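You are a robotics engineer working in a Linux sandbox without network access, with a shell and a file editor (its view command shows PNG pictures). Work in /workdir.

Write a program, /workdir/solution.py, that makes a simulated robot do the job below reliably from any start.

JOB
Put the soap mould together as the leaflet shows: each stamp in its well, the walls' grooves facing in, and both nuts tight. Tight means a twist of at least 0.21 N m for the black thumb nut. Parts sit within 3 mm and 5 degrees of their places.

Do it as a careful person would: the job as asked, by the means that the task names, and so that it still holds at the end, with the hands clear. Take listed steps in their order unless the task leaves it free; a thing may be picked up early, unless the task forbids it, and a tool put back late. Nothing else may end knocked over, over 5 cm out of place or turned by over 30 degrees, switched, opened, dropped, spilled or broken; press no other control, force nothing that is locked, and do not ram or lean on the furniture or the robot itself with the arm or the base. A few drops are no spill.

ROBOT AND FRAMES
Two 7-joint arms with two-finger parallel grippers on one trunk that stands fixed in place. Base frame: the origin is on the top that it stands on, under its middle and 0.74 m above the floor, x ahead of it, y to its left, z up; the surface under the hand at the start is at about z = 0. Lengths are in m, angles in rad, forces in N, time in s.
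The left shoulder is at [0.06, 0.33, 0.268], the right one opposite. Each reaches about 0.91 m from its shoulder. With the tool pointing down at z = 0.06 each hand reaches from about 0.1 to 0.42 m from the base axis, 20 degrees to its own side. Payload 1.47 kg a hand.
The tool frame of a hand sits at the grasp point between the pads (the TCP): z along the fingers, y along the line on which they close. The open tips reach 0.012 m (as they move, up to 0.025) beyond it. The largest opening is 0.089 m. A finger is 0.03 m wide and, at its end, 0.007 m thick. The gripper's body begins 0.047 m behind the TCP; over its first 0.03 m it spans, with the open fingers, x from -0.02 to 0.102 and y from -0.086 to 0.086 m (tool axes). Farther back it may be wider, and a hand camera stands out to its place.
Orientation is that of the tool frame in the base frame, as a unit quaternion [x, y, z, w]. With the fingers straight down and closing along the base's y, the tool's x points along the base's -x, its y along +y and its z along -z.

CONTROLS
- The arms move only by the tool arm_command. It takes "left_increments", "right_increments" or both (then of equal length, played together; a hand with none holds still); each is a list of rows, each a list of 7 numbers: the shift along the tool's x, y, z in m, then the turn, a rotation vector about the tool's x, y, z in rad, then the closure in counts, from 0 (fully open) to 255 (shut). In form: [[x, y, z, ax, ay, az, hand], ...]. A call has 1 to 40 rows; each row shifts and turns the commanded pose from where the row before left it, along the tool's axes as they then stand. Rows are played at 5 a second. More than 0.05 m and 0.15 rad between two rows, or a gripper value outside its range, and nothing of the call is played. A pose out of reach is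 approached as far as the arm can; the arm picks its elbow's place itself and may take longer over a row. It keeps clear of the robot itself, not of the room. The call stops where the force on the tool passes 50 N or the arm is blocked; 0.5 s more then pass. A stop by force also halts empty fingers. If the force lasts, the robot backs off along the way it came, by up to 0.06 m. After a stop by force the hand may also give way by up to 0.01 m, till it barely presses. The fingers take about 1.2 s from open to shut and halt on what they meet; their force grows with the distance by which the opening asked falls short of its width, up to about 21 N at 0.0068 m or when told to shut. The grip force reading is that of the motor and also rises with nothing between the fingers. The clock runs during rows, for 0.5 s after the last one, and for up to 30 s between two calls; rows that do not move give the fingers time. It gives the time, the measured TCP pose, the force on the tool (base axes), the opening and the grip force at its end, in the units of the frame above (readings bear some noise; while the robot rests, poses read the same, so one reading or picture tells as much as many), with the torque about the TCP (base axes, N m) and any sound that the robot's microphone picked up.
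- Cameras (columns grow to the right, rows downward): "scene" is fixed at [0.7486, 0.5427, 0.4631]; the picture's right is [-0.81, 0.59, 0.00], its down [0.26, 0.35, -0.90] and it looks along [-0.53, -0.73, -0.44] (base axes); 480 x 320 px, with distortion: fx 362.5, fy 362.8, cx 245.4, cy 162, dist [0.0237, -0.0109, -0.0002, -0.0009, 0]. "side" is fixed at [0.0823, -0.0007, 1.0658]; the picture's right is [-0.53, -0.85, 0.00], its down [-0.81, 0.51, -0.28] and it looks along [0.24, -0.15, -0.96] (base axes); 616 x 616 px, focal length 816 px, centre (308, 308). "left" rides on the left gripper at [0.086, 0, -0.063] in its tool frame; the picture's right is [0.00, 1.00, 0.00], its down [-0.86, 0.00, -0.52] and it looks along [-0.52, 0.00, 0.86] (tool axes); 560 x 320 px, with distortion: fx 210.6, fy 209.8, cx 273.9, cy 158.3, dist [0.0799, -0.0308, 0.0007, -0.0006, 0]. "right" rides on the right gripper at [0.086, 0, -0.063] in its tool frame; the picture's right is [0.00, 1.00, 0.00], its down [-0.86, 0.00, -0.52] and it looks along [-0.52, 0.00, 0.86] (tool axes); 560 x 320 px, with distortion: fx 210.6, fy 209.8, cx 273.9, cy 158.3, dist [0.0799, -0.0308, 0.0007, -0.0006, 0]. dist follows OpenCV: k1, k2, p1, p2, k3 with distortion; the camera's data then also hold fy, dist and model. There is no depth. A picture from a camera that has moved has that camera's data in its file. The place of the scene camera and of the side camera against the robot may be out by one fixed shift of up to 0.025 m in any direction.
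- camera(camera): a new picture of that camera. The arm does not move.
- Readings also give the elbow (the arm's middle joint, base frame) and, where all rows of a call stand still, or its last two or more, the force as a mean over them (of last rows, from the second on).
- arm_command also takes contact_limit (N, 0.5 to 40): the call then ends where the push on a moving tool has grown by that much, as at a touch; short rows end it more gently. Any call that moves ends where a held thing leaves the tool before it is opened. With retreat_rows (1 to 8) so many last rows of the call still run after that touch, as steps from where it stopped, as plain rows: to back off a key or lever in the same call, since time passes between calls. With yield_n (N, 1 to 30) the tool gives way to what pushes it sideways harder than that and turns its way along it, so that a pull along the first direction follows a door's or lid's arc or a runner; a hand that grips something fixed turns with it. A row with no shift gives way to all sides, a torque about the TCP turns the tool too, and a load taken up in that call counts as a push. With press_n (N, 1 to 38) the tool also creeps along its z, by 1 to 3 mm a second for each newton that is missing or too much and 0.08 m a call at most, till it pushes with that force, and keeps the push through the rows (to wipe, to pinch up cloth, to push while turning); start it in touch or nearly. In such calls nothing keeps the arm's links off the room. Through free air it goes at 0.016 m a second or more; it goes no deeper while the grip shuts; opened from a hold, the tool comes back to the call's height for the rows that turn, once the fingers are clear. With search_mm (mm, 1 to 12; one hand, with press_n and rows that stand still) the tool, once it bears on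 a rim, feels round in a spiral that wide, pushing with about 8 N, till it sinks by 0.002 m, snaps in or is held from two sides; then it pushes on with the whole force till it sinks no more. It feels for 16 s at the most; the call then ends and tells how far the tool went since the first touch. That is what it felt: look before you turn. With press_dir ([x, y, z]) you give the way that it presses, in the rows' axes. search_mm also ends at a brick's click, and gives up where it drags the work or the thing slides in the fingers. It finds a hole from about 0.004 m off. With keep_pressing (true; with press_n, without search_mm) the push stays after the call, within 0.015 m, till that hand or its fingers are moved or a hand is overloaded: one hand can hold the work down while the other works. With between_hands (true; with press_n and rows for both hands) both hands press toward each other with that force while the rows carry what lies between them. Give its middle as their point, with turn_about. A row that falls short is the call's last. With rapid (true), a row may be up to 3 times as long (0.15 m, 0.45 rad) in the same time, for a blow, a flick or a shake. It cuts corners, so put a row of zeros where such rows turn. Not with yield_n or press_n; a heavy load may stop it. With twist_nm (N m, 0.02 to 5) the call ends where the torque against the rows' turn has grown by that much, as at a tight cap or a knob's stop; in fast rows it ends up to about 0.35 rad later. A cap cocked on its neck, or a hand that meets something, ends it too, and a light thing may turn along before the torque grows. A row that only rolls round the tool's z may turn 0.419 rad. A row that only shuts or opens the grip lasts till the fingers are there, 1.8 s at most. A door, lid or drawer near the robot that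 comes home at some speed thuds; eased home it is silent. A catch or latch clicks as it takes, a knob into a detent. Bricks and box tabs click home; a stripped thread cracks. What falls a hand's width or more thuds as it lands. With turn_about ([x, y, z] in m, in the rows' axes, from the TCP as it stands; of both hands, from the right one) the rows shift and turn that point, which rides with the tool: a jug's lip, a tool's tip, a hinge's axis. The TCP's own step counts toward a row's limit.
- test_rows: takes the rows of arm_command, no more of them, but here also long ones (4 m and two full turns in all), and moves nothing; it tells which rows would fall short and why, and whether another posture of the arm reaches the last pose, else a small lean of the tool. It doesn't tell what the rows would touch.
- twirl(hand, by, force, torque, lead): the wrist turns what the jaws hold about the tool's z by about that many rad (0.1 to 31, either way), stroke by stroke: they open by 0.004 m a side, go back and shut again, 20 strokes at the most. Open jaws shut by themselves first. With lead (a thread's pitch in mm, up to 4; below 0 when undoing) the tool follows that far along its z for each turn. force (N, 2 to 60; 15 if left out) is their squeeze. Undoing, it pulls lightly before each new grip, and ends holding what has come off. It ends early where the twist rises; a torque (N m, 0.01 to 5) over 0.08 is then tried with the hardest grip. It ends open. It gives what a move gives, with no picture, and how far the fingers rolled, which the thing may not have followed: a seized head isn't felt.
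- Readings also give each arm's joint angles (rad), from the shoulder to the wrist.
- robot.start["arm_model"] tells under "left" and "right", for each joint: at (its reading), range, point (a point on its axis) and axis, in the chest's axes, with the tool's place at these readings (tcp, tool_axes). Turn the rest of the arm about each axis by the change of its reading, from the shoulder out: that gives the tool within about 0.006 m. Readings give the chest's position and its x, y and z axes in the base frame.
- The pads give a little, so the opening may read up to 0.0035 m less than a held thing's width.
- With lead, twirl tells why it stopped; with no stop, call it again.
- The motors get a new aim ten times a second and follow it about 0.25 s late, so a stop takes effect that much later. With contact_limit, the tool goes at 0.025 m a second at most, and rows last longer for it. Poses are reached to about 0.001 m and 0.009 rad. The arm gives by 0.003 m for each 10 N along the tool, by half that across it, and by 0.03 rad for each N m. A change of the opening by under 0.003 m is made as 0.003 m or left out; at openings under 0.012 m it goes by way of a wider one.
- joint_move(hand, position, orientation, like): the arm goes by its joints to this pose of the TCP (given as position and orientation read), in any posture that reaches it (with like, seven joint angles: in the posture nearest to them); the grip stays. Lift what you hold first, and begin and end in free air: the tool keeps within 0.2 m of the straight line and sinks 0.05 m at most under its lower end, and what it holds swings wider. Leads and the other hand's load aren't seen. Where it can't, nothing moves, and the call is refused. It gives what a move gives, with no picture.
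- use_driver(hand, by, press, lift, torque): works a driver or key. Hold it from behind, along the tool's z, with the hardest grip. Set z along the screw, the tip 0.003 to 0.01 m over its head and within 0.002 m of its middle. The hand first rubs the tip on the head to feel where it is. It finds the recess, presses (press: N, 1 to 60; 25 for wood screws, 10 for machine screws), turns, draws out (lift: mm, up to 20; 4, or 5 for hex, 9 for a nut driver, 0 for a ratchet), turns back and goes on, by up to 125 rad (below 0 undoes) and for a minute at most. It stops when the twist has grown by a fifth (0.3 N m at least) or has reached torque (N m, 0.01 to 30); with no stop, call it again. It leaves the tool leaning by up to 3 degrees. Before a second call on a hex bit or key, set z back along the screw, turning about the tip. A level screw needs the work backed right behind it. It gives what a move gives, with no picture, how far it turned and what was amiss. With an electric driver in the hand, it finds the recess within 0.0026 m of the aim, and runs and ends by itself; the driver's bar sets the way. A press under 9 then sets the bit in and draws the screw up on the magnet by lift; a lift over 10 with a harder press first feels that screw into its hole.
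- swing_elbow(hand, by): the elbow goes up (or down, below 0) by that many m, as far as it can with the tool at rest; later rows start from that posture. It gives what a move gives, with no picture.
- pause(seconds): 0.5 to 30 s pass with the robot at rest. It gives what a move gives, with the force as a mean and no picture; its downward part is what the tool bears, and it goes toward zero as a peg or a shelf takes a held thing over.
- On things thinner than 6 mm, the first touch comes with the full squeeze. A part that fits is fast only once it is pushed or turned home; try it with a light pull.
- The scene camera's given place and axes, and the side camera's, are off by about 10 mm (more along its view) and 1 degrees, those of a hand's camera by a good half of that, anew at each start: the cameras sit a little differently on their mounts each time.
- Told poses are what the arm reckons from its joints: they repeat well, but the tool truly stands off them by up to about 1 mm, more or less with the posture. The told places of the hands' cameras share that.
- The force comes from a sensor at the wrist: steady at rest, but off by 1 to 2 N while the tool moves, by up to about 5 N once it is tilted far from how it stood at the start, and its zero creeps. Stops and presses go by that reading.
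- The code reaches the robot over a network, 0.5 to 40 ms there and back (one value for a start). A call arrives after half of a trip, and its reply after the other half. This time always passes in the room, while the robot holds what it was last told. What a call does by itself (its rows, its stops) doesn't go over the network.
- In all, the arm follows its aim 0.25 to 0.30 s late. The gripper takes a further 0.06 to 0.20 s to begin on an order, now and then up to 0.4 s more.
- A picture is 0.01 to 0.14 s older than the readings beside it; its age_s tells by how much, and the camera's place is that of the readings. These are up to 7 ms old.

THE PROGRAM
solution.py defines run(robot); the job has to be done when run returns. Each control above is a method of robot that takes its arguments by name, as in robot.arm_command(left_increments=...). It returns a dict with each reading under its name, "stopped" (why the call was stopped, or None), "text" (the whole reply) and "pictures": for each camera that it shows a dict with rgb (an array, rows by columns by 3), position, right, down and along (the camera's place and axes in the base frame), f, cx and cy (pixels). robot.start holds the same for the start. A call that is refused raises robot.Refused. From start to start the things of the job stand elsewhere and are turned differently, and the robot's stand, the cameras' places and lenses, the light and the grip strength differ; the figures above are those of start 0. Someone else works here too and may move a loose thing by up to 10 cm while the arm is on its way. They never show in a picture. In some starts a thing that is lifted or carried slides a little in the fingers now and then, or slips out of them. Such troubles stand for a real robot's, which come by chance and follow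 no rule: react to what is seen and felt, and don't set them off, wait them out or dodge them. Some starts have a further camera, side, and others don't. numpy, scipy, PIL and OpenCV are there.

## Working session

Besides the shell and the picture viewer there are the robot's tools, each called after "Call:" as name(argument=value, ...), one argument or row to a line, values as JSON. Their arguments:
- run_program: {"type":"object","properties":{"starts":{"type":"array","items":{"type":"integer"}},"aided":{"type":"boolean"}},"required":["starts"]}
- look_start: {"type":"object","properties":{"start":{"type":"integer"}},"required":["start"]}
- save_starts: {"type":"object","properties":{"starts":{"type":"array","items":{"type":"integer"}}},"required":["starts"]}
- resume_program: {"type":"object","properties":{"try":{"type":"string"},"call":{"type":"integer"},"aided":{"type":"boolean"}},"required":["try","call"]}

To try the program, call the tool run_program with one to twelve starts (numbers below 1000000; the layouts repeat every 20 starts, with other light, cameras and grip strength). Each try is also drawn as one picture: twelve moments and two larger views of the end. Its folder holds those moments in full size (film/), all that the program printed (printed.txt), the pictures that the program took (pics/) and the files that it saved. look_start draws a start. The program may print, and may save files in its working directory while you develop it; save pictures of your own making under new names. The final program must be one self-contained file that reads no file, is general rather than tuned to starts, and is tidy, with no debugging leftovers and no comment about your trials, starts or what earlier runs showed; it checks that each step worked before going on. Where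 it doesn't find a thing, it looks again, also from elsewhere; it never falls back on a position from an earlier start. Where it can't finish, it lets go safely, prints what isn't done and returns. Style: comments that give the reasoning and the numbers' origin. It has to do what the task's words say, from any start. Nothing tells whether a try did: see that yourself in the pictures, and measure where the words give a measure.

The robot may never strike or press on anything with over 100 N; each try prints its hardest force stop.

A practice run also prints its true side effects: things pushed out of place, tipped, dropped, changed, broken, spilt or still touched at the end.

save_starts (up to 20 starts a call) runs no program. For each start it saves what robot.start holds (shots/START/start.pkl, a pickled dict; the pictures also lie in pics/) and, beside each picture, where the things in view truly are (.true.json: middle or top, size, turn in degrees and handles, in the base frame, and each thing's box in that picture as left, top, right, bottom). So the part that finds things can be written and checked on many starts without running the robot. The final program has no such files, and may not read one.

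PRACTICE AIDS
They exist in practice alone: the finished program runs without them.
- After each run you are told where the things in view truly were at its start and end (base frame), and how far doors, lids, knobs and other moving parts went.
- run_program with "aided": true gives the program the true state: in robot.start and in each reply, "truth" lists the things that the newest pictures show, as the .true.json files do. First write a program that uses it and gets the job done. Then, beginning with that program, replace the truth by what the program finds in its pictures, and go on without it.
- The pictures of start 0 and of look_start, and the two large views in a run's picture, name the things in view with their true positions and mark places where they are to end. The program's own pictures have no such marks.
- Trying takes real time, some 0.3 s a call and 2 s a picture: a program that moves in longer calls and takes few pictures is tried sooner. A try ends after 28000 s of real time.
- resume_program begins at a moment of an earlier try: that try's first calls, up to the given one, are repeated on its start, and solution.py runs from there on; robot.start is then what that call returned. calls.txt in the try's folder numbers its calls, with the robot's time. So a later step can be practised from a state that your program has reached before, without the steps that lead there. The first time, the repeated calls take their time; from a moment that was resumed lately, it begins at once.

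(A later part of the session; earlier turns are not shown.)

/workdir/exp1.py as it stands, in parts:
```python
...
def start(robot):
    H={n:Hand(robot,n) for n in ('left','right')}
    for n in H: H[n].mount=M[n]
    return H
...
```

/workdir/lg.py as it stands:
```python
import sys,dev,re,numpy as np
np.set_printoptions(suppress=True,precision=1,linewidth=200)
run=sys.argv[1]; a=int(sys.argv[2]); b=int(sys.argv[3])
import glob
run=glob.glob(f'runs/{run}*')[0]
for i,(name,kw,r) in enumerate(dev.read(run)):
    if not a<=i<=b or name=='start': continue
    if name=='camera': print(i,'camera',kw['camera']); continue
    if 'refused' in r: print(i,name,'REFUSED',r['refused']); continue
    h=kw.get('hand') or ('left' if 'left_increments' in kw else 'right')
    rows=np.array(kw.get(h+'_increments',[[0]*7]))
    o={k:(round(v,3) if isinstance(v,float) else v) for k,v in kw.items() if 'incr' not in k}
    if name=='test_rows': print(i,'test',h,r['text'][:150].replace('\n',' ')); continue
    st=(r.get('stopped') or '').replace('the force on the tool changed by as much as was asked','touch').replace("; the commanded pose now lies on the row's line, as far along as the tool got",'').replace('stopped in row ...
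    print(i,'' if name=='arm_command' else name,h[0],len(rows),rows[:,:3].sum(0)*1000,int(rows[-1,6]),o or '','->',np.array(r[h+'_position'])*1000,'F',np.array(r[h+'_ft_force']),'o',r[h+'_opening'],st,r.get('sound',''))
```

View /workdir/v/a.png

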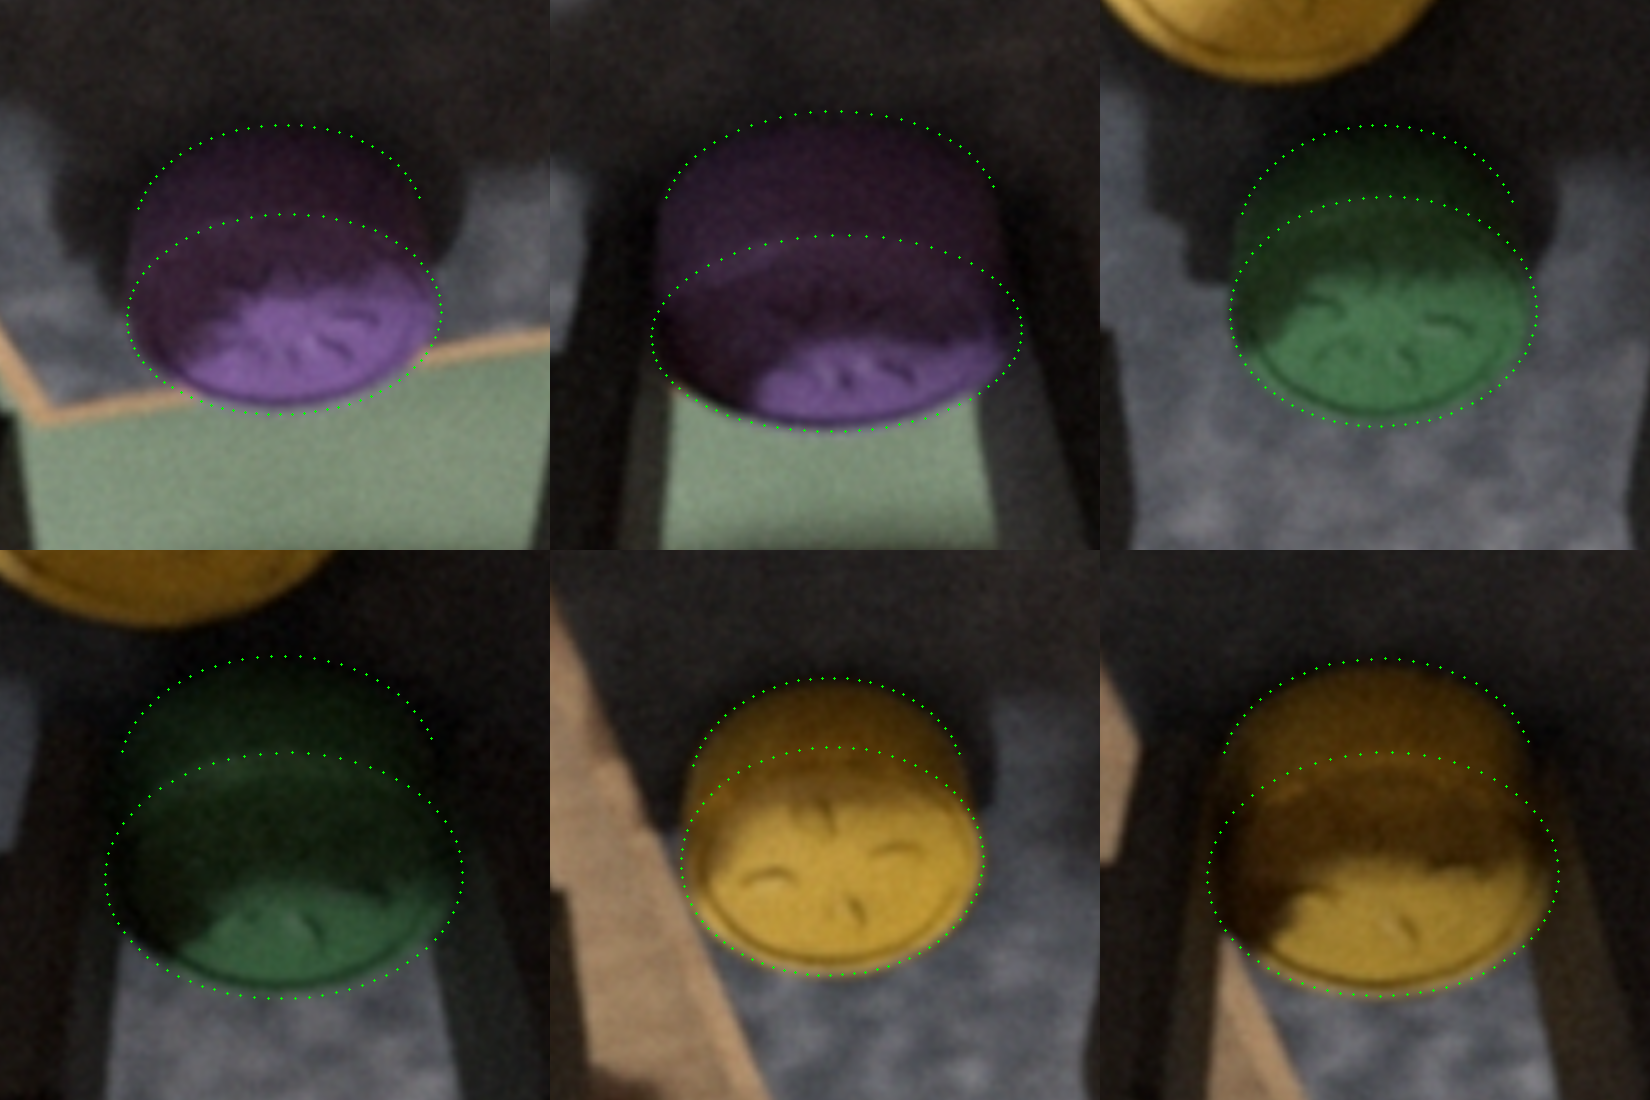

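```bash
cd /workdir && python lg.py 013 195 202 | cut -c1-170; echo "runs/013_start0 0" > replay.txt; cat > solution.py <<'E'
import numpy as np
def run(robot):
    h='right' if robot.start['right_opening']<0.04 else 'left'
    def show(r): print(r['t'],r[h+'_position'],r[h+'_ft_force'],r[h+'_wrist_torque'],r[h+'_opening'],r[h+'_joint angles'][6],r['stopped'],r.get('sound'),r.get('fingers rolled'),r.get('strokes'))
    def cmd(rows,**k): show(robot.arm_command(**{h+'_increments':rows},**k))
    show(robot.start)
    cmd([[0,0,0,0,0,0,115]])
    cmd([[0,0,-0.01,0,0,0,115]]*4+[[0,0,0,0,0,0,115]]*5)
    robot.camera(camera=h)
    cmd([[0,0,0.01,0,0,0,115]]*4)
    for i in range(3):
        r=robot.twirl(hand=h,by=1.6,lead=1.25,torque=0.3); show(r)
        cmd([[0,0,0,0,0,-0.4,125]]*4)
    print(r['text'][-900:])
    robot.camera(camera=h)
E
```

```text
195  r 7 [ 0.  0. 21.] 117 {'contact_limit': 5} -> [ 335.  -577.5   28.1] F [0.1 0.4 0. ] o 0.0484  
196  r 1 [0. 0. 0.] 255  -> [ 335.1 -577.5   28.2] F [0.1 0.3 0.3] o 0.03  
197  r 2 [  0.   0. -30.] 255  -> [ 335.5 -577.7   58. ] F [0.2 0.  0.1] o 0.03  
198  r 3 [   0.     0.  -111.1] 255  -> [ 334.9 -578.3  169.1] F [0.1 0.1 0. ] o 0.03  
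199  r 8 [  37.8 -291.     9.3] 255  -> [ 373.  -287.7  159.8] F [ 0.3  0.3 -0.1] o 0.03  
200  r 3 [ 0.  0. 30.] 255  -> [ 373.2 -287.   130.3] F [0.  0.4 0. ] o 0.03  
201 camera right
202  r 18 [ 0.  0. 18.] 255 {'contact_limit': 2} -> [ 373.  -287.2  120.4] F [0.3 0.2 0.4] o 0.0296 R11 (right): touch 
```

Call:
resume_program(
  try="runs/013_start0",
  call=202,
)

```text
start 0: the program ran to its end; ended at 356 s after 11 calls; force stops 0; side effects: none; picture: runs/018_start0/film.png
truly, at the start (base frame, m): soap mould base middle [0.367, -0.155, 0.047], turned -88.0 degrees; long wall middle [0.239, 0.149, 0.028], turned 90.0 degrees; short wall middle [0.395, 0.213, 0.028], turned 90.0 degrees; cross divider middle [0.447, 0.215, 0.028], turned -90.0 degrees; long wall middle [0.291, 0.149, 0.028], turned 90.0 degrees; short wall middle [0.395, 0.085, 0.028], turned 90.0 degrees; cross divider middle [0.447, 0.081, 0.028], turned -90.0 degrees; long divider middle [0.343, 0.149, 0.028], turned -90.0 degrees; lavender stamp middle [0.222, -0.318, 0.007], turned -157.0 degrees; lavender stamp middle [0.233, -0.383, 0.015], turned -149.0 degrees; pine stamp middle [0.398, -0.376, 0.015], turned 177.0 degrees; pine stamp middle [0.399, -0.434, 0.015], turned -176.0 degrees; honey stamp middle [0.451, -0.366, 0.015], turned -90.0 degrees; honey stamp middle [0.451, -0.436, 0.015], turned -90.0 degrees; clamp bar middle [0.37, -0.499, 0.022], turned -4.0 degrees; black thumb nut middle [0.335, -0.578, 0.009], turned 124.0 degrees
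truly, at the end (base frame, m): soap mould base middle [0.367, -0.155, 0.047], turned -88.0 degrees; long wall middle [0.31, -0.158, 0.053], turned -88.0 degrees; short wall middle [0.364, -0.059, 0.053], turned -178.0 degrees; cross divider middle [0.367, -0.125, 0.053], turned 2.0 degrees; long wall middle [0.425, -0.154, 0.053], turned 92.0 degrees; short wall middle [0.371, -0.252, 0.053], turned 2.0 degrees; cross divider middle [0.369, -0.187, 0.053], turned 2.0 degrees; long divider middle [0.368, -0.156, 0.053], turned -88.0 degrees; lavender stamp middle [0.222, -0.318, 0.007], turned -157.0 degrees; lavender stamp middle [0.233, -0.383, 0.015], turned -149.0 degrees; pine stamp middle [0.398, -0.376, 0.015], turned 176.0 degrees; pine stamp middle [0.399, -0.434, 0.015], turned -176.0 degrees; honey stamp middle [0.451, -0.366, 0.015], turned -90.0 degrees; honey stamp middle [0.451, -0.436, 0.015], turned -90.0 degrees; clamp bar middle [0.368, -0.155, 0.079], turned -88.0 degrees; black thumb nut middle [0.372, -0.287, 0.1], turned -148.0 degrees
323.5 [0.3732, -0.2871, 0.1203] [0.3, 0.2, 0.4] [-0.08, 0.05, 0.0] 0.0296 0.093 stopped in row 11 (right hand): the force on the tool changed by as much as was asked; the commanded pose now lies on the row's line, as far along as the tool got None None None
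324.6 [0.3732, -0.2871, 0.1203] [0.2, 0.2, 0.5] [-0.03, 0.03, 0.01] 0.0488 0.093 None None None None
327.0 [0.3731, -0.287, 0.1608] [0.2, 0.1, 0.2] [-0.03, 0.03, 0.01] 0.0488 0.089 None None None None
328.4 [0.373, -0.2867, 0.1209] [0.3, 0.4, 0.3] [-0.07, 0.05, 0.02] 0.0488 0.094 None None None None
336.3 [0.372, -0.2881, 0.1204] [-0.2, 0.2, 0.0] [-0.04, -0.01, 0.01] 0.0449 1.576 None None 1.606 2
337.6 [0.3721, -0.2878, 0.1207] [0.3, 0.5, 0.1] [-0.09, 0.04, 0.01] 0.0449 0.086 None None None None
345.2 [0.3723, -0.2873, 0.1205] [0.2, 0.3, 0.1] [-0.06, 0.03, 0.01] 0.0449 1.574 None None 1.606 2
346.6 [0.3722, -0.2873, 0.1203] [0.2, 0.5, 0.1] [-0.09, 0.04, 0.0] 0.0449 0.091 None None None None
354.5 [0.3723, -0.2872, 0.1201] [0.2, 0.3, 0.1] [-0.06, 0.04, 0.01] 0.0449 1.583 None None 1.606 2
356.0 [0.3722, -0.2871, 0.1193] [-0.2, 0.5, 0.2] [-0.07, -0.01, 0.0] 0.0449 0.101 None None None None
t: 354.5
left_position: [0.2995, 0.4988, 0.3286]
left_orientation: [1.0, 0.001, 0.003, 0.001]
left_ft_force: [0.3, -0.2, -0.6]
left_mean force: [0.07, -0.09, -0.32]
left_wrist_torque: [0.02, 0.04, 0.01]
left_opening: 0.014
left_finger_force: 0.0
left_joint angles: [-0.187, -0.677, -0.298, 2.311, -0.182, 1.484, -0.405]
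left_elbow: [-0.0849, 0.3179, 0.528]
right_position: [0.3723, -0.2872, 0.1201]
right_orientation: [-0.698, 0.716, 0.001, -0.001]
right_ft_force: [0.2, 0.3, 0.1]
right_mean force: [0.33, 0.28, 0.08]
right_wrist_torque: [-0.06, 0.04, 0.01]
right_opening: 0.0449
right_finger_force: 0.1
right_joint angles: [-0.223, -0.38, 0.374, 2.731, 0.195, 0.777, 1.583]
right_elbow: [0.0019, -0.2969, 0.5579]
chest position: [-0.0001, 0.0001, 0.268]
chest axes: [[1.0, 0.0, 0.0], [0.0, 1.0, 0.0], [0.0, 0.0, 1.0]]
fingers rolled: 1.606
strokes: 2
```

```bash
cd /workdir && ls runs; cat runs/014*/printed.txt | cut -c1-260 | head -60; cat runs/014*/solution.py | head -30
```

```text
002_start7
003_start0
004_start0
005_start0
006_start0
007_start0
007_start7
008_start0
009_start0
010_start0
011_start0
012_start0
013_start0
014_start0
015_start22
015_start23
015_start27
015_start28
015_start30
015_start34
015_start36
015_start38
016_start0
017_start0
018_start0
press [ 373.2 -287.1  120.3] 0 {'stopped': None, 't': 324.7, 'right_ft_force': [-4.7, -2.4, 8.7], 'right_mean force': [-3.84, -1.88, 6.98], 'right_wrist_torque': [-0.1, 0.17, 0.02], 'right_opening': 0.0296, 'right_finger_force': 21.0, 'right_joint angles': [0.
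twirl [ 372.1 -286.5  117.1] -172 {'stopped': None, 't': 332.9, 'right_ft_force': [0.1, 0.4, 0.0], 'right_mean force': [-0.45, -0.14, 0.89], 'right_wrist_torque': [-0.06, 0.01, 0.01], 'right_opening': 0.0445, 'right_finger_force': 0.0, 'right_joint angles': [-
twirl [ 372.6 -287.5  116. ] -25 {'stopped': None, 't': 381.7, 'right_ft_force': [0.2, 0.4, 0.0], 'right_mean force': [0.17, 0.26, 0.08], 'right_wrist_torque': [-0.07, 0.02, 0.01], 'right_opening': 0.0445, 'right_finger_force': 0.1, 'right_joint angles': [-0.1
twirl [ 372.3 -287.5  111.9] 165 {'stopped': None, 't': 446.4, 'right_ft_force': [0.6, 0.2, 0.1], 'right_mean force': [0.45, 0.27, 0.15], 'right_wrist_torque': [-0.04, 0.07, 0.02], 'right_opening': 0.0441, 'right_finger_force': 0.1, 'right_joint angles': [-0.8
twirl [ 372.5 -286.6  110.3] -115 {'stopped': 'the twist at the wrist rose to the torque asked for', 't': 483.0, 'right_ft_force': [0.6, 0.3, 0.0], 'right_mean force': [0.49, 0.14, 0.02], 'right_wrist_torque': [-0.07, 0.09, 0.01], 'right_opening': 0.0441, 'rig
import sys
sys.path.insert(0,'/workdir')
from exp1 import *
def show(h,tag):
    r=h.reply; print(tag,h.pose[:3,3]*1000,round(tool_yaw(h.pose)/DEG),{k:v for k,v in r.items() if not k.startswith(('left','chest','right_pos','right_ori','right_elb')) and k not in('text','pictures','arm_model')})
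def run(robot):
    robot=Recorder(robot)
    H=start(robot); l,r=H['left'],H['right']
    r.closure=255
    r.look()
    r.play([r.aim]*3,press_n=6); show(r,'press')
    for by in (3,10,31,31):
        r.note(robot.twirl(hand='right',by=by,lead=1.25,torque=0.3)); show(r,'twirl'); r.look()
        if r.reply['stopped']: break
```

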